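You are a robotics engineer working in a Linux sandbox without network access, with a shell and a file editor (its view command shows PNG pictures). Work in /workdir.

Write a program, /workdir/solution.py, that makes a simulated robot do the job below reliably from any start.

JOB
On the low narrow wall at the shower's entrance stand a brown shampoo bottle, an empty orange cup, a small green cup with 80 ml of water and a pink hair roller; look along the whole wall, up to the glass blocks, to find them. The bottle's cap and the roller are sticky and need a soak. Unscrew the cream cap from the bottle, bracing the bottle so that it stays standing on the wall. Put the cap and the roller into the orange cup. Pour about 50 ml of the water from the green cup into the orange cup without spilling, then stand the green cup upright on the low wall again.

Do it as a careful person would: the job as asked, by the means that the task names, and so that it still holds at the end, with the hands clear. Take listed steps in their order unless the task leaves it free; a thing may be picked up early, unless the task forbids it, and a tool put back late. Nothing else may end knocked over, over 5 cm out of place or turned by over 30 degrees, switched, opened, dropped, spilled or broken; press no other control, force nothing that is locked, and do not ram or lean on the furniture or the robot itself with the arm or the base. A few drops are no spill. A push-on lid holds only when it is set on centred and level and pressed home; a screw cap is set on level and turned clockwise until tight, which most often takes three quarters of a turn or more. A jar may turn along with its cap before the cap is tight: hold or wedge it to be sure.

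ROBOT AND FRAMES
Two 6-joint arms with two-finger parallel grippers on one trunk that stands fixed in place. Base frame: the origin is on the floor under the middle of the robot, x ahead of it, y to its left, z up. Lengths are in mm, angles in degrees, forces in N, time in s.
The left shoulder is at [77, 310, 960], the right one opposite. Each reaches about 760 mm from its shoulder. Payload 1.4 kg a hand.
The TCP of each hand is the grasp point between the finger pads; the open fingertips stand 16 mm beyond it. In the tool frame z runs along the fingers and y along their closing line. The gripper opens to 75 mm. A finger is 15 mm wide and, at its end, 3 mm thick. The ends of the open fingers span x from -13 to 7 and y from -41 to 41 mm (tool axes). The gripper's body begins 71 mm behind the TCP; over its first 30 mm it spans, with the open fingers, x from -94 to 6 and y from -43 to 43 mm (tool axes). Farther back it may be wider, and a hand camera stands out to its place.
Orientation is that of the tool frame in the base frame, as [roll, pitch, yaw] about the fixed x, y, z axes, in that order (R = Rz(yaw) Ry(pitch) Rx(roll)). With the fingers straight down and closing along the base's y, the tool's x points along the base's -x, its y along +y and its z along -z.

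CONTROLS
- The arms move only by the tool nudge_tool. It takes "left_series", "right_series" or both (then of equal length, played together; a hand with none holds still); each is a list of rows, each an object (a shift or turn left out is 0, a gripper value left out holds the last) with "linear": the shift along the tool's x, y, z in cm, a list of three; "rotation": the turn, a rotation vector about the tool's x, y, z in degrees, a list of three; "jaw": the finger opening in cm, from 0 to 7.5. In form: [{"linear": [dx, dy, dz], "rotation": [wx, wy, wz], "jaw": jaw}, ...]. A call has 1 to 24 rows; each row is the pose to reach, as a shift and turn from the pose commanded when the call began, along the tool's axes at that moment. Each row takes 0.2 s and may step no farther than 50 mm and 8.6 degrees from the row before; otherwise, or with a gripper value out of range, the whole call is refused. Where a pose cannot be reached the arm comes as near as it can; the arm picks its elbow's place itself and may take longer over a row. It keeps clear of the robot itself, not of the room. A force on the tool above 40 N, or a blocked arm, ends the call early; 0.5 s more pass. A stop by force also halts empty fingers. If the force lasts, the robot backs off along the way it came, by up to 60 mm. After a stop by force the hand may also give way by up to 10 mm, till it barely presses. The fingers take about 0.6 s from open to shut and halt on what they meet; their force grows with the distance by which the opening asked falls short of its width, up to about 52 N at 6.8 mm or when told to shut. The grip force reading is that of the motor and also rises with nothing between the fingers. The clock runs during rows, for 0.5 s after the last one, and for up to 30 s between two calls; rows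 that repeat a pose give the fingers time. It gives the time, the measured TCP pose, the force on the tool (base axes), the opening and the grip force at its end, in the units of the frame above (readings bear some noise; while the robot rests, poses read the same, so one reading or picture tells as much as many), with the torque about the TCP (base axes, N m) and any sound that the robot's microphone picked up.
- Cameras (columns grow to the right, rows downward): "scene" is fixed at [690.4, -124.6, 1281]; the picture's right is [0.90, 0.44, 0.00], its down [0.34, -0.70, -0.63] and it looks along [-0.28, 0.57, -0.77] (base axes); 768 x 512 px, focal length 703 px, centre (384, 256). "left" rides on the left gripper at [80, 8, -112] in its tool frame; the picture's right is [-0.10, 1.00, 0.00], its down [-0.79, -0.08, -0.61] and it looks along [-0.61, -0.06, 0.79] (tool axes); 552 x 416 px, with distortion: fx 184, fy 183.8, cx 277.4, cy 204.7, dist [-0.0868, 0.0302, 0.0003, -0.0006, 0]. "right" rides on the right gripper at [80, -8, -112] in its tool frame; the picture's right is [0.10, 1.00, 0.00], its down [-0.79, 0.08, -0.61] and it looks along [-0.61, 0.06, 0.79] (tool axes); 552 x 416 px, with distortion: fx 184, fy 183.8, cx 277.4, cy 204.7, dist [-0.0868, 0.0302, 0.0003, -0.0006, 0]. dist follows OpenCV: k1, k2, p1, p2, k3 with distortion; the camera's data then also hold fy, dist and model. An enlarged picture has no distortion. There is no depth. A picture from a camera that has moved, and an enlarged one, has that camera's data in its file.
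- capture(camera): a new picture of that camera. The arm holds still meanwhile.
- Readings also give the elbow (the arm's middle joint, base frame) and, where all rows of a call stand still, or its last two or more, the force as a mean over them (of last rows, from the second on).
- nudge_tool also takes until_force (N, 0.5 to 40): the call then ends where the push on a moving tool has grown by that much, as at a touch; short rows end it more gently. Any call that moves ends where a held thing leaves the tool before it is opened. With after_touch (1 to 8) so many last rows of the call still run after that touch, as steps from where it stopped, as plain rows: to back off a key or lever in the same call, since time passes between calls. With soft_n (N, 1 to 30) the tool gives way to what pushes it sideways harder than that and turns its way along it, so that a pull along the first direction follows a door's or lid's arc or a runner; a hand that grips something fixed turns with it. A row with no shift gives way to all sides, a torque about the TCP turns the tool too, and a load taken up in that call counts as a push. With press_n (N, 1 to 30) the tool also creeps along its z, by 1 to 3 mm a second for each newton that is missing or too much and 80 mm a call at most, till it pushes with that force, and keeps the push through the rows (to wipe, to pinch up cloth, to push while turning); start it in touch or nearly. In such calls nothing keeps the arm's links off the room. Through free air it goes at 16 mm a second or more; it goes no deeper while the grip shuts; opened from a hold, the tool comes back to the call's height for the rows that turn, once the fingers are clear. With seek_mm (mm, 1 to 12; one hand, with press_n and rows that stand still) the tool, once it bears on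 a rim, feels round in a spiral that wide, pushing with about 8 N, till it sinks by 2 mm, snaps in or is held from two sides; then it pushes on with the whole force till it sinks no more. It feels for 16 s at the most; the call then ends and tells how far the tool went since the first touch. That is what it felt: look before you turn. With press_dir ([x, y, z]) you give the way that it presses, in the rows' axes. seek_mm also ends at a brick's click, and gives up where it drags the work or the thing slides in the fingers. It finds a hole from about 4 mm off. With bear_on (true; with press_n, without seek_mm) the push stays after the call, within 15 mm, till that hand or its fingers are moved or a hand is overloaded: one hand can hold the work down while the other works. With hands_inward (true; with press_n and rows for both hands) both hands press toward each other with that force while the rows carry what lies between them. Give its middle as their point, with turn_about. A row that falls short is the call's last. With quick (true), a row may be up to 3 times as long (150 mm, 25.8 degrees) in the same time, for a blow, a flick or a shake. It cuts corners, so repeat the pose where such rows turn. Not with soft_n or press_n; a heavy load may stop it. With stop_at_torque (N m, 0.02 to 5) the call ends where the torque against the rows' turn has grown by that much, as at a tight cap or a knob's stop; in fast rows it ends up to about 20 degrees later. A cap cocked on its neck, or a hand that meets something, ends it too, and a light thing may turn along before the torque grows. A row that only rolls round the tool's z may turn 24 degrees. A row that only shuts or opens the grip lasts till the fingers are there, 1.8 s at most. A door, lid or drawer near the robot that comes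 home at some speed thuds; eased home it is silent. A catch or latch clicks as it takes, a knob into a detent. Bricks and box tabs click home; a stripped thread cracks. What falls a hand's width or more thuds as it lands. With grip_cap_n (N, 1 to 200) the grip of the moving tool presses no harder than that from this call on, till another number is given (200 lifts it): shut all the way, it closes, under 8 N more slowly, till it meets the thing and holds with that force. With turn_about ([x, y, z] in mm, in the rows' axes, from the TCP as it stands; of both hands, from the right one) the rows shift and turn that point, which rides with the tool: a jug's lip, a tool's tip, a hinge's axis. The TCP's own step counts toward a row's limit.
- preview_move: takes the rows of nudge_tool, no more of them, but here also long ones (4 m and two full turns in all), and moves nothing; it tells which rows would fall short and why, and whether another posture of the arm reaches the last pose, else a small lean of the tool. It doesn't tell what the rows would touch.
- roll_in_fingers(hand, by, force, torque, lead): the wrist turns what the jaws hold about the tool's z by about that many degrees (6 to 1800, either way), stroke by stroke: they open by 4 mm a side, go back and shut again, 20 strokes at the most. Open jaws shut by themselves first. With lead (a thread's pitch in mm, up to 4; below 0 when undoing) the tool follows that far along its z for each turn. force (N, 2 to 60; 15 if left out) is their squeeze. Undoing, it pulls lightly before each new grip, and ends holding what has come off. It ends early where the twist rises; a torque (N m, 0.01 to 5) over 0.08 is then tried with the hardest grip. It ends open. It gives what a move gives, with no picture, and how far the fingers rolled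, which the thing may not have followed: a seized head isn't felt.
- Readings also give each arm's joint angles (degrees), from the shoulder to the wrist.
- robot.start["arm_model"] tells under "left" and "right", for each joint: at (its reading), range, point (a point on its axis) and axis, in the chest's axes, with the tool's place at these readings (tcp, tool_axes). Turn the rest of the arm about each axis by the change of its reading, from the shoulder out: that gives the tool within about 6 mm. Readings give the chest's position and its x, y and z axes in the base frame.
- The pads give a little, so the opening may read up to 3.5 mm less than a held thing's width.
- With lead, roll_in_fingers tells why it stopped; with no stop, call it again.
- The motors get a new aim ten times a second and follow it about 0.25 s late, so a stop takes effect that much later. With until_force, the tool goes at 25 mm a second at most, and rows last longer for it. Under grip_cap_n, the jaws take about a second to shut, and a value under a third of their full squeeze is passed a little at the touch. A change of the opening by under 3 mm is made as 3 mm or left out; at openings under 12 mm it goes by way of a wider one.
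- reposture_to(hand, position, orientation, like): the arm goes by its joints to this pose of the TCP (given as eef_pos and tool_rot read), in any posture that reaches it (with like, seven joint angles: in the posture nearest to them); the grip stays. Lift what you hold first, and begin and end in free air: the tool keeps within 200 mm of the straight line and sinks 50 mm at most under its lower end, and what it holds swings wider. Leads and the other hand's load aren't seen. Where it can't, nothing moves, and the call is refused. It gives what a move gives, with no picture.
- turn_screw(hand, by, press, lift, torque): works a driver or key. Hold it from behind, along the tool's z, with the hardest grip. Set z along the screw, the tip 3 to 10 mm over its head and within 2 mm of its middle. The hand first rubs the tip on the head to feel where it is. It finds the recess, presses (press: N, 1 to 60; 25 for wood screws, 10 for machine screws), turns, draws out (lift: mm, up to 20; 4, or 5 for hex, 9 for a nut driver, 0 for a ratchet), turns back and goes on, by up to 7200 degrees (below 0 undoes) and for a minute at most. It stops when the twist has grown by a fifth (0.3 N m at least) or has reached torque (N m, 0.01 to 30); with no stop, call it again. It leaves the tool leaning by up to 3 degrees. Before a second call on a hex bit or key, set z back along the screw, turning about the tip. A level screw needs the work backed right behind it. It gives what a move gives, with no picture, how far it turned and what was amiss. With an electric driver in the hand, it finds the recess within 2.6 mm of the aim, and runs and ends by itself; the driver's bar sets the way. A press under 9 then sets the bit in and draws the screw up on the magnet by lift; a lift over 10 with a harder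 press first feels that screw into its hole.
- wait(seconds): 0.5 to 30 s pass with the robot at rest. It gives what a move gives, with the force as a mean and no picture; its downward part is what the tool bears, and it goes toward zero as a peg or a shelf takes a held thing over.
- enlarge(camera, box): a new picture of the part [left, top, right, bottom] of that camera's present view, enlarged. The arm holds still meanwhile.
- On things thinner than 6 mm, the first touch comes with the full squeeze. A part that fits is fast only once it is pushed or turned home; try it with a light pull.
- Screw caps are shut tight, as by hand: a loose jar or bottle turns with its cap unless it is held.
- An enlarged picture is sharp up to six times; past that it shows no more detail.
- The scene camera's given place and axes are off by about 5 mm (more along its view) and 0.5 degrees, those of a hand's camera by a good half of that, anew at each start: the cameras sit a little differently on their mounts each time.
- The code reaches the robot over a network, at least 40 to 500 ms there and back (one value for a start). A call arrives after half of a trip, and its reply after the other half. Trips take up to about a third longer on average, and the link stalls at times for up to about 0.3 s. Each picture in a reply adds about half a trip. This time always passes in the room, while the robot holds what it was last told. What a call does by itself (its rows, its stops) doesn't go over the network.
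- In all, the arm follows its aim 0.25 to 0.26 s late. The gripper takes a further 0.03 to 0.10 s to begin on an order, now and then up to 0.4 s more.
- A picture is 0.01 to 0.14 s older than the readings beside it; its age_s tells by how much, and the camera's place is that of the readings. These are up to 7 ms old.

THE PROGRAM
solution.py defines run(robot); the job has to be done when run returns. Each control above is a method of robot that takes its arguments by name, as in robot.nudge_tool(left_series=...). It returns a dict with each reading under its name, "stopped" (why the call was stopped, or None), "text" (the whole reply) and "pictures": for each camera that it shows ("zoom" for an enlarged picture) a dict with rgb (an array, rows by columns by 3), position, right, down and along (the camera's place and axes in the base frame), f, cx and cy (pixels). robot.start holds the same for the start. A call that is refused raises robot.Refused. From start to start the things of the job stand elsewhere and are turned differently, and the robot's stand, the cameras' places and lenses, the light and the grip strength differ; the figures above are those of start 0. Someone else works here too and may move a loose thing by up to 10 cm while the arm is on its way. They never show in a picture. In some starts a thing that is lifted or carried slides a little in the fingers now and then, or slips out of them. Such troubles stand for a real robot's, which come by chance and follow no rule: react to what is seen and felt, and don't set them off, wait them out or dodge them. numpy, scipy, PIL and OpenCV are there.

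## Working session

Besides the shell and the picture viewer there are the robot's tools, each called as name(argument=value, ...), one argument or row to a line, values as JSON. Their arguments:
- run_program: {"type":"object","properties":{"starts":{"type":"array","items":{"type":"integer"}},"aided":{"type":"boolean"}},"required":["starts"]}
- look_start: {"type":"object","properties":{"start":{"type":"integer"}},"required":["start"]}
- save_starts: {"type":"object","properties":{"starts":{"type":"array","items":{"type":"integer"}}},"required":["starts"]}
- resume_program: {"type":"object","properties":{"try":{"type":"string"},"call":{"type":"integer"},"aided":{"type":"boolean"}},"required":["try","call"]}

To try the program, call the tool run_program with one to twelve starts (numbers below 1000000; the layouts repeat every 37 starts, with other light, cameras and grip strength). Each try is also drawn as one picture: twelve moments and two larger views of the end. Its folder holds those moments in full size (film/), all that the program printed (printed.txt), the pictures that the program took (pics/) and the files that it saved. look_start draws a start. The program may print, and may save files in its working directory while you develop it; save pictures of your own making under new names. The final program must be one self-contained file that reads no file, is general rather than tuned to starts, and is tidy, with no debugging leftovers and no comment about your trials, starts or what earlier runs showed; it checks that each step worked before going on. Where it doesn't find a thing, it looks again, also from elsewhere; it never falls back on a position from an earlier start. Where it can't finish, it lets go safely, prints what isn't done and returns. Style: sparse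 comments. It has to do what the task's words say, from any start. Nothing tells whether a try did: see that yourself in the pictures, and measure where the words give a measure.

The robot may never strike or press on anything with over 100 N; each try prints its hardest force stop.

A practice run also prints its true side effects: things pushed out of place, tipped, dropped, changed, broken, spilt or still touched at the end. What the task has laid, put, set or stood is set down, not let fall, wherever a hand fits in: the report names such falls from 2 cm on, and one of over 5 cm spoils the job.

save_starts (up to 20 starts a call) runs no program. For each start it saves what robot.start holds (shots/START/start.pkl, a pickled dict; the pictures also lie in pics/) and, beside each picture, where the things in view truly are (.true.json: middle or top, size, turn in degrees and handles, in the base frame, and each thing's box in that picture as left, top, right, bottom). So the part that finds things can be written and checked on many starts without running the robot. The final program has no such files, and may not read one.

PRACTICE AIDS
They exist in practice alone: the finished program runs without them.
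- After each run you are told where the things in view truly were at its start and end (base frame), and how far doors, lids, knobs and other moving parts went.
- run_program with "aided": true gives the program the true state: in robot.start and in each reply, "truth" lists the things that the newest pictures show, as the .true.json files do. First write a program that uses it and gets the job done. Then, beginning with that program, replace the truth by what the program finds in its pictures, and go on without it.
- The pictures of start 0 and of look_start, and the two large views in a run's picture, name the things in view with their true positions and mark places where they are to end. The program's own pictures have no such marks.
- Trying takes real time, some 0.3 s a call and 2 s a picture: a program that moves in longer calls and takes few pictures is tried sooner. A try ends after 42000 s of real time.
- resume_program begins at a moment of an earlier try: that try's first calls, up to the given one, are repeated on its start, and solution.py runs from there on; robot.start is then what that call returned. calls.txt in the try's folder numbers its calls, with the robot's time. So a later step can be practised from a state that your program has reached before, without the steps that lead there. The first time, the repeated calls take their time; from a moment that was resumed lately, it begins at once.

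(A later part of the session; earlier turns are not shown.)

View /tmp/p.png

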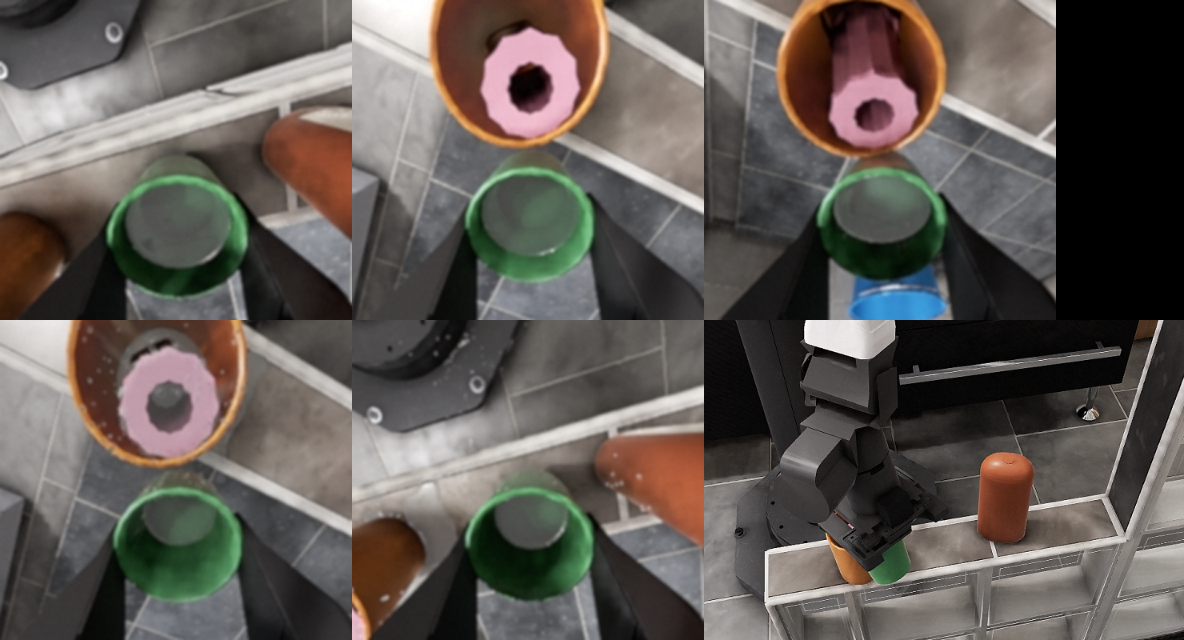

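```bash
cd /workdir/dev; ls; wc -l geo.py vis.py fit.py kin.py room.py arm.py plan.py job.py; cat mk.sh; cat geo.py vis.py
```

```text
arm.py
base.py
e1.py
e10.py
e11.py
e12.py
e13.py
e14.py
e15.py
e16.py
e2.py
e3.py
e4.py
e5.py
e6.py
e7.py
e8.py
e9.py
ed.py
exp.txt
fit.py
flex.pkl
geo.py
job.py
kin.py
mk.sh
mock.py
old
pic.py
plan.py
replay.py
room.py
self3.pkl
self5.pkl
shapefit.py
sheet.py
spy.py
t1.py
t10.py
t11.py
t12.py
t2.py
t3.py
t33.py
t4.py
t5.py
t6.py
t7.py
t8.py
t9.py
t_all.py
t_arms.py
t_ax.py
t_br.py
t_ck.py
t_dbg.py
t_find.py
t_flex.py
t_flex2.py
t_fric.py
t_hand.py
t_k.py
t_lay.py
t_mock1.py
t_reach.py
t_reach2.py
t_rect.py
t_self.py
t_self2.py
t_self3.py
t_self4.py
t_tip.py
t_tip2.py
t_wall.py
t_wall2.py
t_water.py
t_water2.py
v0.py
vis.py
   74 geo.py
  225 vis.py
  158 fit.py
  136 kin.py
   99 room.py
  397 arm.py
  373 plan.py
  457 job.py
 1919 total
#!/bin/bash
cd /workdir/dev; cat geo.py vis.py fit.py kin.py room.py arm.py plan.py job.py "$@" > ../solution.py; python3 -m py_compile ../solution.py
import collections
import contextlib
import functools
import itertools

import cv2
import numpy as np
from scipy.spatial import ConvexHull, cKDTree
from scipy.spatial.transform import Rotation

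UP = np.array([0.0, 0.0, 1.0])


class Trouble(Exception):
    """A step that could not be done."""


class NoWay(Trouble):
    """A goal that an arm has no clear way to."""


@contextlib.contextmanager
def supposing(subject, **values):
    before = {name: getattr(subject, name) for name in values}
    vars(subject).update(values)
    try:
        yield
    finally:
        vars(subject).update(before)


def unit(v):
    v = np.asarray(v, float)
    return v / np.linalg.norm(v, axis=-1, keepdims=True)


def turn(vector):
    return cv2.Rodrigues(np.radians(np.asarray(vector, float)))[0]


def turn_of(R):
    return Rotation.from_matrix(R).as_rotvec(degrees=True)


def upright(columns):
    u, _, vt = np.linalg.svd(np.column_stack(columns))
    return u @ vt


def bearing(v):
    return np.degrees(np.arctan2(v[1], v[0]))


def wrap(angle, period=360.0):
    return (angle + period / 2) % period - period / 2


def grid(*axes):
    return np.stack(np.meshgrid(*axes, indexing="ij"), -1).reshape(-1, len(axes)).astype(float)


def ramp(x, low, high):
    return np.clip((x - low) / (high - low), 0, 1)




def corner(*excess):
    """Signed distance to a solid from the distances to its faces."""
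    return np.sqrt(sum(np.maximum(e, 0) ** 2 for e in excess)) + np.minimum(functools.reduce(np.maximum, excess), 0)


def box_distance(X, low, high):
    return corner(*(np.maximum(low[i] - X[..., i], X[..., i] - high[i]) for i in range(3)))
def lathe(*rings, power=2.0):
    """Corner points of a convex solid; a ring is (height, radius) or (height, half length, half width)."""
    t = np.linspace(0, 2 * np.pi, 32, endpoint=False)
    c, s = (np.sign(w) * np.abs(w) ** (2 / power) for w in (np.cos(t), np.sin(t)))
    return np.vstack([np.c_[r[1] * c, r[-1] * s, np.full(32, float(r[0]))] for r in rings])


SHAPES = {
    "orange": [("orange", lathe((0, 27.9), (95, 34)))],
    "green": [("green", lathe((0, 24.5), (60, 29.9)))],
    "roller": [("pink", lathe((0, 19.2), (2, 19.2))), ("pink", lathe((2, 17.5), (58, 17.5))),
               ("pink", lathe((58, 19.2), (60, 19.2)))],
    "bottle": [("brown", lathe((0, 32.2, 19), (4, 34, 20.7), (139.5, 34, 20.7), (150, 30.6, 18.5),
                               (158, 23.6, 14), (162, 14, 9), power=2.3)),
               ("cream", lathe((164.6, 15.5), (183.4, 15.5), (185.4, 14)))],
    "cap": [("cream", lathe((0, 15.5), (18.8, 15.5), (20.8, 14)))],
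}

# Colour, narrowest and widest radius, height.
SIZES = {"orange": ("orange", 27.9, 34, 95), "green": ("green", 24.5, 29.9, 60), "roller": ("pink", 17.5, 19.2, 60),
         "bottle": ("brown", 20.7, 34, 158), "cap": ("cream", 15.5, 15.5, 20.8)}

# Hue, hue tolerance, saturation ramp, and a channel mix that drops at the outline.
COLOURS = {
    "orange": (28, 11, (0.3, 0.5), (1, 0, -1)),
    "brown": (13, 8, (0.3, 0.5), (1, -0.6, -0.4)),
    "green": (130, 25, (0.18, 0.32), (-0.6, 1, -0.4)),
    "pink": (322, 30, (0.05, 0.11), (0.55, -1, 0.45)),
    "cream": (52, 30, (0.005, 0.025), (0.3, 0.5, 0)),
    "dark": (0, 180, (-2, -1), (-0.3, -0.5, -0.2)),
}


class Thing:
    def __init__(self, name, p, R=None, parts=None):
        self.name, self.parts = name, list(parts or SHAPES[name])
        self.p = np.array(p, float)
        self.R = np.eye(3) if R is None else R

    def solids(self):
        return [(colour, points @ self.R.T + self.p) for colour, points in self.parts]

    def copy(self):
        return Thing(self.name, self.p, self.R.copy(), self.parts)

    def out_of(self, p, R):
        """The thing in the world, if it lies so in the frame p, R."""
        return Thing(self.name, p + R @ self.p, R @ self.R, self.parts)

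    def into(self, p, R):
        return Thing(self.name, (self.p - p) @ R, R.T @ self.R, self.parts)

    def moved(self, p, yaw=0.0):
        return Thing(self.name, p, turn(yaw * UP) @ self.R, self.parts)

    def distance(self, X):
        _, narrow, wide, height = SIZES[self.name]
        x, y, z = np.moveaxis((X - self.p) @ self.R, -1, 0)
        out = np.hypot(x, y)
        if self.name == "bottle":
            size = (np.abs(x / wide) ** 2.3 + np.abs(y / narrow) ** 2.3 + 1e-9) ** (-1 / 2.3)
            side = out * (1 - size * np.interp(z, (140, 150, 158), (1, 0.9, 0.7)))
            return np.minimum(corner(side, z - height), corner(out - 15.5, z - 186))
        side = out - np.interp(z, (0, height), (narrow, wide))
        return corner(np.abs(side + 1) - 1 if self.name == "orange" else side, z - height)


def sample(image, q, border=cv2.BORDER_CONSTANT):
    flat = np.nan_to_num(np.clip(q.reshape(-1, 2), -9e3, 9e3)).astype(np.float32)
    count = len(flat)
    flat = np.vstack([flat, np.zeros((-count % 1024, 2), np.float32)]).reshape(-1, 1024, 2)
    out = cv2.remap(image, flat, None, cv2.INTER_LINEAR, borderMode=border)
    return out.reshape(-1, *image.shape[2:])[:count].reshape(q.shape[:-1] + image.shape[2:])


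class View:
    """A picture without distortion and the pose of its camera."""

    def __init__(self, picture):
        self.raw = np.ascontiguousarray(picture["rgb"])
        self.f = picture["f"]
        self.centre = np.array([picture["cx"], picture["cy"]]) - 0.5
        self.p = np.array(picture["position"], float)
        self.R = upright([picture["right"], picture["down"], picture["along"]])
        rgb = self.raw.astype(np.float32)
        grey = rgb.mean(2)
        plain = (grey > 40) & (grey < 235) & (np.ptp(rgb, axis=2) < 0.22 * grey)
        cast = np.median(rgb[plain] / grey[plain, None], axis=0) if plain.sum() > 500 else 1
        cast = 1 + (cast - 1) * ramp(rgb.max(2, keepdims=True), 255, 200)
        self.rgb = cv2.GaussianBlur((rgb / cast).astype(np.float32), (0, 0), 0.7)
        self.hsv = cv2.cvtColor(self.rgb, cv2.COLOR_RGB2HSV)
        self.free = np.zeros(grey.shape, np.float32)
        self.free[2:-2, 2:-2] = 1
        self.near = np.full(grey.shape, 1e4, np.float32)
        self.maps = {}

    def project(self, X):
        d = (X - self.p) @ self.R
        return d[..., :2] / np.maximum(d[..., 2:], 1) * self.f + self.centre

    def frame(self, points):
        """The part of the picture that holds the points."""
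        q, size = self.project(points), np.array(self.free.shape[::-1]) - 1
        half = np.minimum(size * max(np.ptp(q, axis=0) / size) / 2 + 4, size / 2)
        middle = np.clip((q.min(0) + q.max(0)) / 2, half, size - half)
        return np.r_[middle - half, middle + half].astype(int).tolist()

    def rays(self, q):
        return np.c_[(q - self.centre) / self.f, np.ones(len(q))]

    def likeness(self, colour):
        if colour not in self.maps:
            hue, tolerance, saturation, _ = COLOURS[colour]
            h, s, v = cv2.split(self.hsv)
            like = ramp(np.abs(wrap(h - hue)), tolerance + 7, tolerance) * ramp(s, *saturation)
            if colour == "cream":
                like *= ramp(s, 0.36, 0.26) * ramp(v, 60, 100)
            else:
                like *= ramp(v, 130, 40) if colour == "dark" else ramp(s * v, 6, 14)
            self.maps[colour] = like.astype(np.float32)
        return self.maps[colour]

    def hull(self, points):
        """Corners of a solid's outline, or None if it is not ahead of the camera."""
        points = points[(points - self.p) @ self.R[:, 2] > 8]
        if len(points) < 4:
            return None
        return points[cv2.convexHull(self.project(points).astype(np.float32), returnPoints=False)[:, 0]]

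    def paint(self, image, points, value, margin=0):
        corners = self.hull(points)
        if corners is not None:
            polygon = np.clip(self.project(corners), -9e3, 9e3).round().astype(np.int32)
            cv2.fillConvexPoly(image, polygon, value)
            if margin:
                cv2.polylines(image, [polygon], True, value, 2 * margin)

    def cover(self, centres, radii):
        """Note balls that hide what lies behind them."""
        depth = (centres - self.p) @ self.R[:, 2]
        spots = np.clip(self.project(centres), -9e3, 9e3).round().astype(int)
        for i in np.argsort(-depth):
            if depth[i] > radii[i]:
                cv2.circle(self.near, spots[i].tolist(), int(radii[i] * self.f / depth[i]), float(depth[i]), -1)

    def shows(self, X):
        q = self.project(X)
        return (sample(self.free, q) > 0.99) & (sample(self.near, q) > (X - self.p) @ self.R[:, 2])

    def outline(self, thing, others):
        """Per part: colour, the points of its outline that nothing hides, and their normals in the picture."""
        shown = self.free.copy()
        distance = lambda t: np.linalg.norm((t.p - self.p)[:2])
        for other in others:
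            if other.name != thing.name and distance(other) < distance(thing):
                for _, points in other.solids():
                    self.paint(shown, points, 0, 2)
        solids = thing.solids()
        found = []
        for i, (colour, points) in enumerate(solids):
            corners = self.hull(points)
            if corners is None or ((points - self.p) @ self.R[:, 2]).min() < 20:
                continue
            corners = np.vstack([corners, corners[:1]])
            steps = np.diff(self.project(corners), axis=0)
            run = np.r_[0, np.cumsum(np.hypot(*steps.T) + 1e-6)]
            at = np.linspace(0, run[-1], int(np.clip(run[-1] / 3, 16, 110)), endpoint=False)
            k = np.searchsorted(run, at, "right") - 1
            X = corners[k] + (corners[k + 1] - corners[k]) * ((at - run[k]) / np.diff(run)[k])[:, None]
            normals = unit(steps[k] + 1e-9) @ np.array([[0, -1], [1, 0]])
            seen = shown.copy()
            for j, (other_colour, other_points) in enumerate(solids):
                if j != i and colour != "cream":
                    self.paint(seen, other_points, 0, 2 if other_colour == "cream" else 0)
            keep = (sample(seen, self.project(X) + normals) > 0.99) & self.shows(X)
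            if keep.any():
                found.append((colour, X[keep], normals[keep]))
        return found

    def edges(self, colour, X, normals, reach):
        """How far along each normal the colour ends, and where such an end was found."""
        t = np.arange(-reach - 6, reach + 6.1, 0.5)
        q = self.project(X)[:, None] + normals[:, None] * t[:, None]
        like = sample(self.likeness(colour), q)
        key = sample(self.rgb, q) @ np.array(COLOURS[colour][3], np.float32)
        clear = sample(self.free, q)[:, 12:-12] > 0.99
        window = lambda a, shift: a[:, 12 + shift:len(t) - 12 + shift]
        inside = (window(like, -3) + window(like, -5) + window(like, -7)) / 3
        outside = np.minimum(window(like, 6), window(like, 9))
        drop = window(key, -1) - window(key, 1)
        if colour == "cream":
            drop = np.abs(drop)
        score = drop * inside * (1 - outside * (0.7 if colour in ("cream", "dark") else 1))
        t = t[12:-12]
        k = np.clip((score * clear / (1 + (t / reach) ** 2)).argmax(1), 1, len(t) - 2)
        i = np.arange(len(X))
        for _ in range(2):
            k = np.clip(k + np.argmax([drop[i, k - 1], drop[i, k], drop[i, k + 1]], 0) - 1, 1, len(t) - 2)
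        a, b, c = drop[i, k - 1], drop[i, k], drop[i, k + 1]
        offset = t[k] + 0.25 * np.clip((a - c) / np.minimum(a - 2 * b + c, -1e-6), -1, 1)
        return offset, (score[i, k] > 1.5) & clear[i, k] & (b >= np.maximum(a, c))

    def lines(self):
        return cv2.createLineSegmentDetector().detect(cv2.cvtColor(self.raw, cv2.COLOR_RGB2GRAY))[0]

    def align(self, room, scales):
        """Turn the camera till the straight edges in view run along the room's axes."""
        if self.lines is None:
            return np.zeros((3, 3))
        a, b = self.lines[:, 0, :2].astype(float), self.lines[:, 0, 2:].astype(float)
        length = np.hypot(*(a - b).T)
        keep = (length > 14) & (sample(self.free, (a + b) / 2) > 0.5)
        a, b, noise = self.rays(a[keep]), self.rays(b[keep]), np.hypot(0.15, 12 / length[keep])
        normal, middle, i = unit(np.cross(a, b)), unit(a + b), np.arange(len(a))
        for scale in np.repeat(scales, 2):
            axes = self.R.T @ room
            sine = np.sqrt(np.maximum(1 - (middle @ axes) ** 2, 0.02))
            errors = np.degrees(normal @ axes / sine)
            k = np.abs(errors).argmin(1)
            J = np.cross(normal @ self.R.T, room.T[k]) / sine[i, k][:, None]
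            w = 1 / noise ** 2 / (1 + (errors[i, k] / np.hypot(scale, noise)) ** 2) ** 2
            information = J.T @ (J * w[:, None])
            self.R = turn(-np.linalg.solve(information + np.eye(3), J.T @ (w * errors[i, k]))) @ self.R
        return information
```

```bash
cd /workdir/dev; cat fit.py
```

```text
Match = collections.namedtuple("Match", "share hits total")


def fit(view, things, leeway, others=(), camera=None, reaches=(8, 5, 3, 2, 2)):
    """Move the things, and the camera if its covariance is given, till the outlines lie on the edges.

    leeway holds for each thing how far it may shift (mm) and turn (degrees).
    Returns for each thing how much of its outline matches, and the camera's remaining covariance.
    """
    size = 6 * len(things) + 6
    prior = np.diag(np.r_[np.full(6, 1e8), 1 / np.maximum(np.ravel(leeway), 1e-4) ** 2])
    if camera is not None:
        prior[:6, :6] = np.linalg.inv(camera)
    moved = np.zeros(size)
    for reach in reaches:
        H, g, matches = prior.copy(), -prior @ moved, []
        for i, thing in enumerate(things):
            hits = total = 0
            scale = view.f / np.linalg.norm(thing.p + 40 * UP - view.p)
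            for colour, X, normals in view.outline(thing, [*things, *others]):
                offset, found = view.edges(colour, X, normals, max(reach, reach * scale))
                d = (X - view.p) @ view.R
                slope = np.c_[normals, -(normals * d[:, :2]).sum(1) / d[:, 2]] * view.f / d[:, 2:] @ view.R.T
                J = np.zeros((len(X), size))
                J[:, :6] = -np.c_[slope, np.radians(np.cross(X - view.p, slope))]
                J[:, 6 * i + 6:6 * i + 12] = np.c_[slope, np.radians(np.cross(X - thing.p, slope))]
                noise = 0.35 + 0.3 * scale
                w = found / (1 + (offset / (noise * reach / 1.5)) ** 2) / noise ** 2 / 3
                H += J.T @ (J * w[:, None])
                g += J.T @ (w * offset)
                hits, total = hits + int(np.sum(found & (np.abs(offset) < 2 * noise))), total + len(X)
            matches.append(Match(hits / max(total, 1), hits, total))
        step = np.linalg.solve(H, g)
        moved += step
        for body, change in zip([view, *things], step.reshape(-1, 6)):
            body.p, body.R = body.p + change[:3], turn(change[3:]) @ body.R
    return matches, np.linalg.inv(H)[:6, :6]


def sound(match):
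    return match.share > 0.55 and match.hits >= 18 or match.share > 0.36 and match.hits >= 26


def standing(thing, shift):
    return [shift, shift, 0, 0, 0, 3 * shift * (thing.name == "bottle")]


def resemblance(view, name, spots):
    """How much the picture looks like that thing standing at each of the spots."""
    colour, narrow, wide, height = SIZES[name]
    side = unit(np.cross(UP, spots - view.p))[:, None]
    rise = np.array([0.05, 0.25, 0.5, 0.85, 0.93])[:, None] * height * UP
    like = view.likeness(colour)
    seen = lambda across: sample(like, view.project(spots[:, None] + rise + across * side))
    inside = sum(seen(k * narrow) for k in (-0.85, -0.4, 0.4, 0.85)) / 4
    if name == "bottle":
        inside[:, 1:3] = inside[:, [0, 3]]
    score = (inside - 0.4 * (seen(wide + 7) + seen(-wide - 7))).mean(1)
    if name == "bottle":
        score += 0.2 * sample(view.likeness("cream"), view.project(spots + 178 * UP)) * (inside.mean(1) > 0.1)
    return score


def find(view, model, spots, others=()):
    """The best match for a thing among the spots, or None."""
    score = resemblance(view, model.name, spots)
    best, best_share = None, 0.5
    for _ in range(4):
        k = score.argmax()
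        if score[k] < 0.12 or best_share > 0.8:
            break
        score[np.linalg.norm(spots - spots[k], axis=1) < 25] = 0
        for yaw in range(-60, 91, 30) if model.name == "bottle" else [0]:
            thing = model.copy()
            thing.p, thing.R = spots[k].copy(), turn(yaw * UP) @ thing.R
            (match,), _ = fit(view, [thing], [standing(thing, 20)], others, reaches=(12, 8, 5, 3, 2, 2))
            if sound(match) and match.share > best_share:
                best, best_share = thing, match.share
    return best


def waterline(view, cup):
    """The height at which the grey water meets the green cup's far side, or None."""
    heights = np.arange(3, 58, 0.25)
    away = aim(bearing(cup.p - view.p) + np.arange(-20, 21, 5), 0)[..., 2]
    X = cup.p + heights[:, None, None] * UP + (23.3 + 0.09 * heights)[:, None, None] * away
    at_rim = X + (view.p - X) * (cup.p[2] + 60 - X[..., 2:]) / (view.p[2] - X[..., 2:])
    open_to_view = np.linalg.norm((at_rim - cup.p)[..., :2], axis=-1).max(1) < 26
    heights, X = heights[open_to_view], X[open_to_view]
    saturation = np.median(sample(view.hsv[..., 1], view.project(X)), axis=1)
    rise = saturation[8:] - saturation[:-8]
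    k = rise.argmax()
    if rise[k] < 0.15 or not view.shows(X[k:k + 9]).all():
        return None
    return np.interp((saturation[k] + saturation[k + 8]) / 2, np.sort(saturation[k:k + 9]), heights[k:k + 9])


def shows_inside(view, cup, name):
    """Whether the roller, or the cap as a pale patch on the floor, shows in the orange cup from right above."""
    disc = grid(np.arange(-24, 25), np.arange(-24, 25), [24])
    q = view.project(cup.p + disc[np.hypot(*disc[:, :2].T) < 24])
    _, saturation, value = sample(view.hsv, q).T
    like = sample(view.likeness("pink"), q) if name == "roller" else (saturation < 0.52) & (value > 30)
    return like.mean() > 0.15


def room_bearing(view):
    """The bearing of the room's walls; the view's camera is levelled by them."""
    given = view.R

    def support(guess):
        view.R = given
        return np.trace(view.align(turn(guess * UP), (2, 1, 0.5)))

    guess = max(range(0, 90, 5), key=support)
    view.R = given
    view.align(turn(guess * UP), (2, 1, 0.6, 0.4, 0.3))
    swing = turn_of(view.R @ given.T)[2]
    view.R = turn(-swing * UP) @ view.R
    return guess - swing


def find_wall(view, R, near, span, step):
    """Score and middle of the wall's top, two dark tiles in a white frame, with its long side along R's x."""
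    u, v = (np.arange(-a - b, a + b + 0.1, step) for a, b in zip(span, (260, 42)))
    X = (near + grid(u, v, [0]) @ R.T).reshape(len(u), len(v), 3)
    shade = np.log(sample(view.rgb, view.project(X)).min(-1) + 10)
    seen, k = view.shows(X), round(2 / step)
    index = lambda mm, half: round((mm + half) / step)
    score = 0
    for axis, edges in ((0, ((-249, -1), (53, 1), (59, -1), (235, 1))), (1, ((-33, -1), (33, 1)))):
        rise = np.clip(np.roll(shade, -k, axis) - np.roll(shade, k, axis), -1, 1)
        rise = np.tanh(4 * rise) * np.roll(seen, -k, axis) * np.roll(seen, k, axis)
        template = np.zeros((index(260, 260) + 1, index(42, 42) + 1), np.float32)
        for at, sign in edges:
            if axis == 0:
                template[index(at, 260), index(-28, 42):index(28, 42)] = 2 * sign
            else:
                template[index(-245, 260):index(230, 260), index(at, 42)] = sign
        score = score + cv2.matchTemplate(rise.astype(np.float32), template, cv2.TM_CCORR) * step / 1400
    score = cv2.GaussianBlur(score, (0, 0), 1 / step)
    i, j = np.unravel_index(score.argmax(), score.shape)
    return score[i, j], near + R @ [i * step - span[0], j * step - span[1], 0]


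def post_contrast(view, R, middle):
    """How plainly the white edges of the glass wall rise from the end of the wall that R's x points to."""
    contrast = 0
    for v in (-38, 38):
        foot = middle + R @ [247, v, 0]
        across = np.arange(-14, 15)[:, None, None] * unit(np.cross(UP, foot - view.p))
        X = foot + across + np.arange(20, 300, 5)[:, None] * UP
        shade = np.log(sample(view.rgb, view.project(X)).min(-1) + 10)
        rise = (np.tanh(3 * (shade[4:] - shade[:-4])) * view.shows(X)[4:] * view.shows(X)[:-4]).mean(1)
        contrast += np.ptp(rise) / 4
    return contrast
```

```bash
cd /workdir/dev; cat kin.py room.py
```

```text
def hand_solids(opening):
    """Convex pieces of the hand in its tool frame."""
    block = lambda x, y, z: grid(x, y, z)
    solids = [block((-94, 6.5), (-43, 43), (-86, -62)), block((-94, -72), (-12, 12), (-107, -86)),
              lathe((-192, 29), (-86, 29)) + [-44.5, 0, 0]]
    for side in (1, -1):
        for profile in ([(6.5, 16, 3), (-6.5, 16, 3), (6.5, -10, 7), (-29, -10, 7)],
                        [(6.5, -10, 7), (-29, -10, 7), (6.5, -50, 22), (-68, -50, 22)],
                        [(6.5, -50, 22), (-58, -40, 18), (-94, -52, 22), (-94, -70, 22), (6.5, -70, 22)]):
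            solids.append(np.array([(x, side * (opening / 2 + k * thick), z)
                                    for x, z, thick in profile for k in (0, 1)]))
    return solids


def finger_outlines(opening):
    """The fingers as the hand's camera sees them; a level is (z, far x, inner y, outer y)."""
    levels = (16, -6.5, 0.03, 1.82), (-12, -31, 0.48, 6.95), (-40, -58, 1.5, 18.7)
    return [("dark", np.array([(x, side * (opening / 2 + y), z) for z, far, *ys in pair for x in (6.5, far) for y in ys]))
            for side in (1, -1) for pair in itertools.pairwise(levels)]


@functools.lru_cache
def hand_points(opening):
    """Points strewn over the hand's surface, with its camera."""
    points = []
    for solid in hand_solids(opening) + [grid((68, 100), (-19, 19), (-134, -101)), grid((-15, 70), (-12, 12), (-124, -114))]:
        hull = ConvexHull(solid)
        for corners in solid[hull.simplices]:
            n = int(np.linalg.norm(corners - np.roll(corners, 1, 0), axis=1).max() / 8) + 1
            points += [np.array([i, j, n - i - j]) @ corners / n for i in range(n + 1) for j in range(n + 1 - i)]
    points = np.array(points)
    cell = np.where(points[:, 2:] > -30, 5, 13)
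    order = np.argsort(-np.linalg.norm(points - [-25, 0, -60], axis=1))
    return points[order][np.unique(np.c_[np.floor(points / cell), cell][order], axis=0, return_index=True)[1]]


class Chain:
    """Closed-form kinematics. The angles are heading, shoulder, elbow, wrist pitch, wrist swing and roll."""

    def __init__(self, model, chest):
        at, point = model["at"], np.array(model["point"]) + chest
        axes = np.array(model["tool_axes"])
        self.base = np.r_[point[0, :2], point[1, 2]]
        self.lead = np.linalg.norm(point[1] - self.base)
        self.upper = np.linalg.norm(point[3] - point[1])
        fore = point[4] - point[3]
        self.fore = np.linalg.norm(fore)
        self.crook = at[1] + at[3] - np.degrees(np.arccos(fore[2] / self.fore))
        swing_axis = np.array(model["axis"][5])
        wrist = point[5] + swing_axis * ((point[4] - point[5]) @ swing_axis)
        self.wrist = np.linalg.norm(wrist - point[4])
        self.tool = axes @ (np.array(model["tcp"]) + chest - wrist) * [1, 0, 1]
        span = np.array(model["range"])
        self.low = np.r_[-110, span[1, 0], self.crook + 12, span[4, 0], span[5, 0] - 90, span[6, 0]]
        self.high = np.r_[110, span[1, 1], span[3, 1], span[4, 1], span[5, 1] - 90, span[6, 1]]

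    @staticmethod
    def plane(heading):
        ahead = np.stack([np.cos(heading), np.sin(heading), 0 * heading], -1)
        return ahead, np.cross(UP, ahead), lambda a: ahead * np.sin(a)[..., None] + UP * np.cos(a)[..., None]

    def forward(self, q):
        """Tool position and axes, and the joints' places and axes."""
        heading, shoulder, elbow, pitch, swing, roll = np.moveaxis(np.radians(q), -1, 0)
        ahead, left, along = self.plane(heading)
        S = self.base + self.lead * ahead
        E = S + self.upper * along(shoulder)
        K = E + self.fore * along(shoulder + elbow - np.radians(self.crook))
        d, n = along(shoulder + elbow + pitch), along(shoulder + elbow + pitch + np.pi / 2)
        W = K + self.wrist * d
        z = d * np.cos(swing)[..., None] + left * np.sin(swing)[..., None]
        x = n * np.cos(roll)[..., None] + np.cross(z, n) * np.sin(roll)[..., None]
        R = np.stack([x, np.cross(z, x), z], -1)
        places = np.stack([self.base + 0 * S, S, E, K, W, W], -2)
        return W + R @ self.tool, R, places, np.stack([UP + 0 * S, left, left, left, -n, z], -2)

    def inverse(self, p, R):
        W = p - R @ self.tool - self.base
        heading = np.arctan2(W[..., 1], W[..., 0])
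        ahead, left, along = self.plane(heading)
        x, z = R[..., 0], R[..., 2]
        dot = lambda a, b: (a * b).sum(-1)
        swing = np.arcsin(np.clip(dot(z, left), -1, 1))
        tilt = np.pi + np.arctan2(-dot(z, ahead), -z[..., 2])
        n = along(tilt + np.pi / 2)
        roll = np.arctan2(dot(x, np.cross(z, n)), dot(x, n))
        K = W - self.wrist * along(tilt) - self.lead * ahead
        cosine = (dot(K, K) - self.upper ** 2 - self.fore ** 2) / (2 * self.upper * self.fore)
        bend = np.arccos(np.clip(cosine, -1, 1))
        shoulder = np.arctan2(dot(K, ahead), K[..., 2]) - np.arctan2(
            self.fore * np.sin(bend), self.upper + self.fore * np.cos(bend))
        elbow = bend + np.radians(self.crook)
        return np.degrees(np.stack([heading, shoulder, elbow, tilt - shoulder - elbow, swing, roll], -1))

    def leeway(self, q):
        """By how many degrees the angles keep inside their ranges."""
        return np.minimum(q - self.low, self.high - q).min(-1)

    def torques(self, q, load):
        """What gravity asks of each joint (N m) with that load (kg) in the fingers."""
        p, R, places, axes = self.forward(q)
        E, K, W = (places[..., i, :] for i in (2, 3, 4))
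        masses = ((p, load, 6), (p + R @ [-40, 0, -115], 1.0, 6), (W, 0.4, 4), (K, 0.5, 3), ((E + K) / 2, 0.5, 3),
                  (E, 1.2, 2))
        levers = np.cross(axes, UP)
        return sum(9.81e-3 * mass * ((X[..., None, :] - places) * levers).sum(-1) * (np.arange(6) < joints)
                   for X, mass, joints in masses)

    def links(self, q):
        """Centres and radii of balls that fill the arm's links, as wide as the robot's own guard takes them."""
        _, _, places, axes = self.forward(q)
        S, E, K, W = (places[..., i, :] for i in (1, 2, 3, 4))
        left, back = axes[..., 1, :], -axes[..., 4, :]
        knee = E - 55 * np.cross(left, unit(K - E))
        housings = (E, 20, 40), (knee + 0.15 * (K - knee), 45, 43), (knee + 0.29 * (K - knee), 18, 34), (K, 9, 43)
        balls = [(centre + side * half * left, radius) for centre, half, radius in housings for side in (1, -1)]
        balls += [(S + k * (E - S), 39) for k in np.linspace(0.25, 0.85, 6)] + [(knee, 36)]
        balls += [(knee + k * (K - knee), 37) for k in np.linspace(0.43, 0.85, 4)]
        balls += [((K + W) / 2 - 45 * back, 33), (W - 30 * back, 37), (W - 59 * back, 39)]
        return np.stack([b[0] for b in balls], -2), np.array([b[1] for b in balls], float)


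def aim(heading, pitch, roll=0.0):
    """Tool axes with the fingers pointing toward heading, pitch degrees below level, the camera underneath."""
    angles = np.stack(np.broadcast_arrays(heading, 90.0 + np.asarray(pitch), roll), -1)
    return Rotation.from_euler("ZYZ", angles.reshape(-1, 3), degrees=True).as_matrix().reshape(
        angles.shape[:-1] + (3, 3))




def surface(thing):
    """Points over the outside of a thing."""
    rings = [points.reshape(-1, 32, 3)[:, ::2] for _, points in thing.solids()]
    return np.vstack([np.linspace(a, b, int(np.linalg.norm(b[0] - a[0]) / 12) + 2).reshape(-1, 3)
                      for ring in rings for a, b in itertools.pairwise(ring)])


WALL_HEIGHT = 440.0
WALL_END = 245.0
STANDING = ("orange", "green", "roller", "bottle")

# Boxes in the wall's frame: x along it toward the glass blocks, z up from its top.
FURNITURE = {"wall": ((-255, -40, -500), (WALL_END, 40, 0)), "glass": ((WALL_END, -42, -500), (2000, 42, 2000)),
             "washer": ((-1200, -1200, -500), (-360, -310, 415)), "vanity": ((-1200, 560, -500), (2000, 1200, 430))}


class Room:
    """The low wall, the things that stand on it, and the scene camera that watches them."""

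    def __init__(self, robot):
        self.robot, self.arms = robot, []
        self.things, self.sighted = {}, {}
        self.cap_tight, self.guard = True, 10.0
        self.level = np.eye(3)
        self.origin = self.R = self.eye = self.box = None

    def spot(self, u, v=0.0, z=0.0):
        return self.origin + np.stack(np.broadcast_arrays(u, v, z), -1) @ self.R.T

    def local(self, X):
        return (X - self.origin) @ self.R

    def along(self, thing):
        return self.local(thing.p)[0]

    def distance(self, X, spare):
        """Distance to what stands in the room; spare names what may come nearer, and by how much."""
        Y = self.local(X)
        gaps = [box_distance(Y, *box) + spare.get(name, 0) for name, box in FURNITURE.items()]
        gaps += [thing.distance(X) + spare.get(name, 0) for name, thing in self.things.items()]
        return functools.reduce(np.minimum, gaps)

    def mask(self, view, arms):
        for arm in arms:
            centres, radii = arm.cloud(arm.q)
            view.cover(centres, radii + 9 + arm.vagueness())
        if self.R is not None and self.local(view.p)[0] > WALL_END:
            view.paint(view.free, self.spot(*grid([WALL_END], [-42, 42], np.arange(0, 1000, 50)).T), 0, 2)

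    def scene(self, box=None):
        reply = self.robot.enlarge(camera="scene", box=box) if box else self.robot.capture(camera="scene")
        view = View(reply["pictures"]["zoom" if box else "scene"])
        view.R = self.level @ view.R
        self.mask(view, self.arms)
        return view

    def locate_wall(self):
        self.level = np.eye(3)
        view = self.eye = self.scene()
        given = view.R
        heading = room_bearing(view)
        self.level = view.R @ given.T
        spots = grid(np.arange(180, 820, 6), np.arange(-500, 700, 6), [WALL_HEIGHT])
        found = [thing for thing in (find(view, Thing(name, UP), spots) for name in STANDING[:3]) if thing]
        for thing in found:
            for _, points in thing.solids():
                view.paint(view.free, points, 0, 2)
        best = 0.6
        for thing, quarter in itertools.product(found, range(4)):
            R = turn((heading + 90 * quarter) * UP)
            score, middle = find_wall(view, R, thing.p, (240, 40), 1)
            if score > 0.25 and score + post_contrast(view, R, middle) > best:
                best, self.origin, self.R = score + post_contrast(view, R, middle), middle, R
        if self.R is not None:
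            self.box = view.frame(self.spot(*grid((-270, 260), (-60, 60), (0, 195)).T))
        return self.R is not None

    def search(self, view, name):
        """Look for a thing all along the wall."""
        spots = self.spot(*grid(np.arange(-248, 232, 4), np.arange(-32, 33, 4)).T)
        known = self.things.get(name)
        thing = find(view, known or Thing(name, UP), spots, [t for t in self.things.values() if t is not known])
        if thing and known and thing.R[:, 0] @ known.R[:, 0] < 0:
            thing = thing.moved(thing.p, 180)
        return thing if thing and abs(self.local(thing.p)[1]) < 42 else None

    def survey(self, names):
        """Check the things' places with the scene camera; returns those that are seen."""
        view, seen = self.scene(self.box), set()
        for name in names:
            known = self.things.get(name)
            thing = known and known.copy()
            if thing:
                (match,), _ = fit(view, [thing], [standing(thing, 4)], self.things.values(), reaches=(4, 3, 2, 2))
            if not (thing and sound(match) and match.share > 0.5):
                thing = self.search(view, name)
            if not thing:
                continue
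            seen.add(name)
            if known and min(np.linalg.norm(thing.p - p) for p in (known.p, self.sighted.get(name, known.p))) < 4:
                self.sighted.setdefault(name, thing.p)
            else:
                self.things[name], self.sighted[name] = thing, thing.p
        return seen
```

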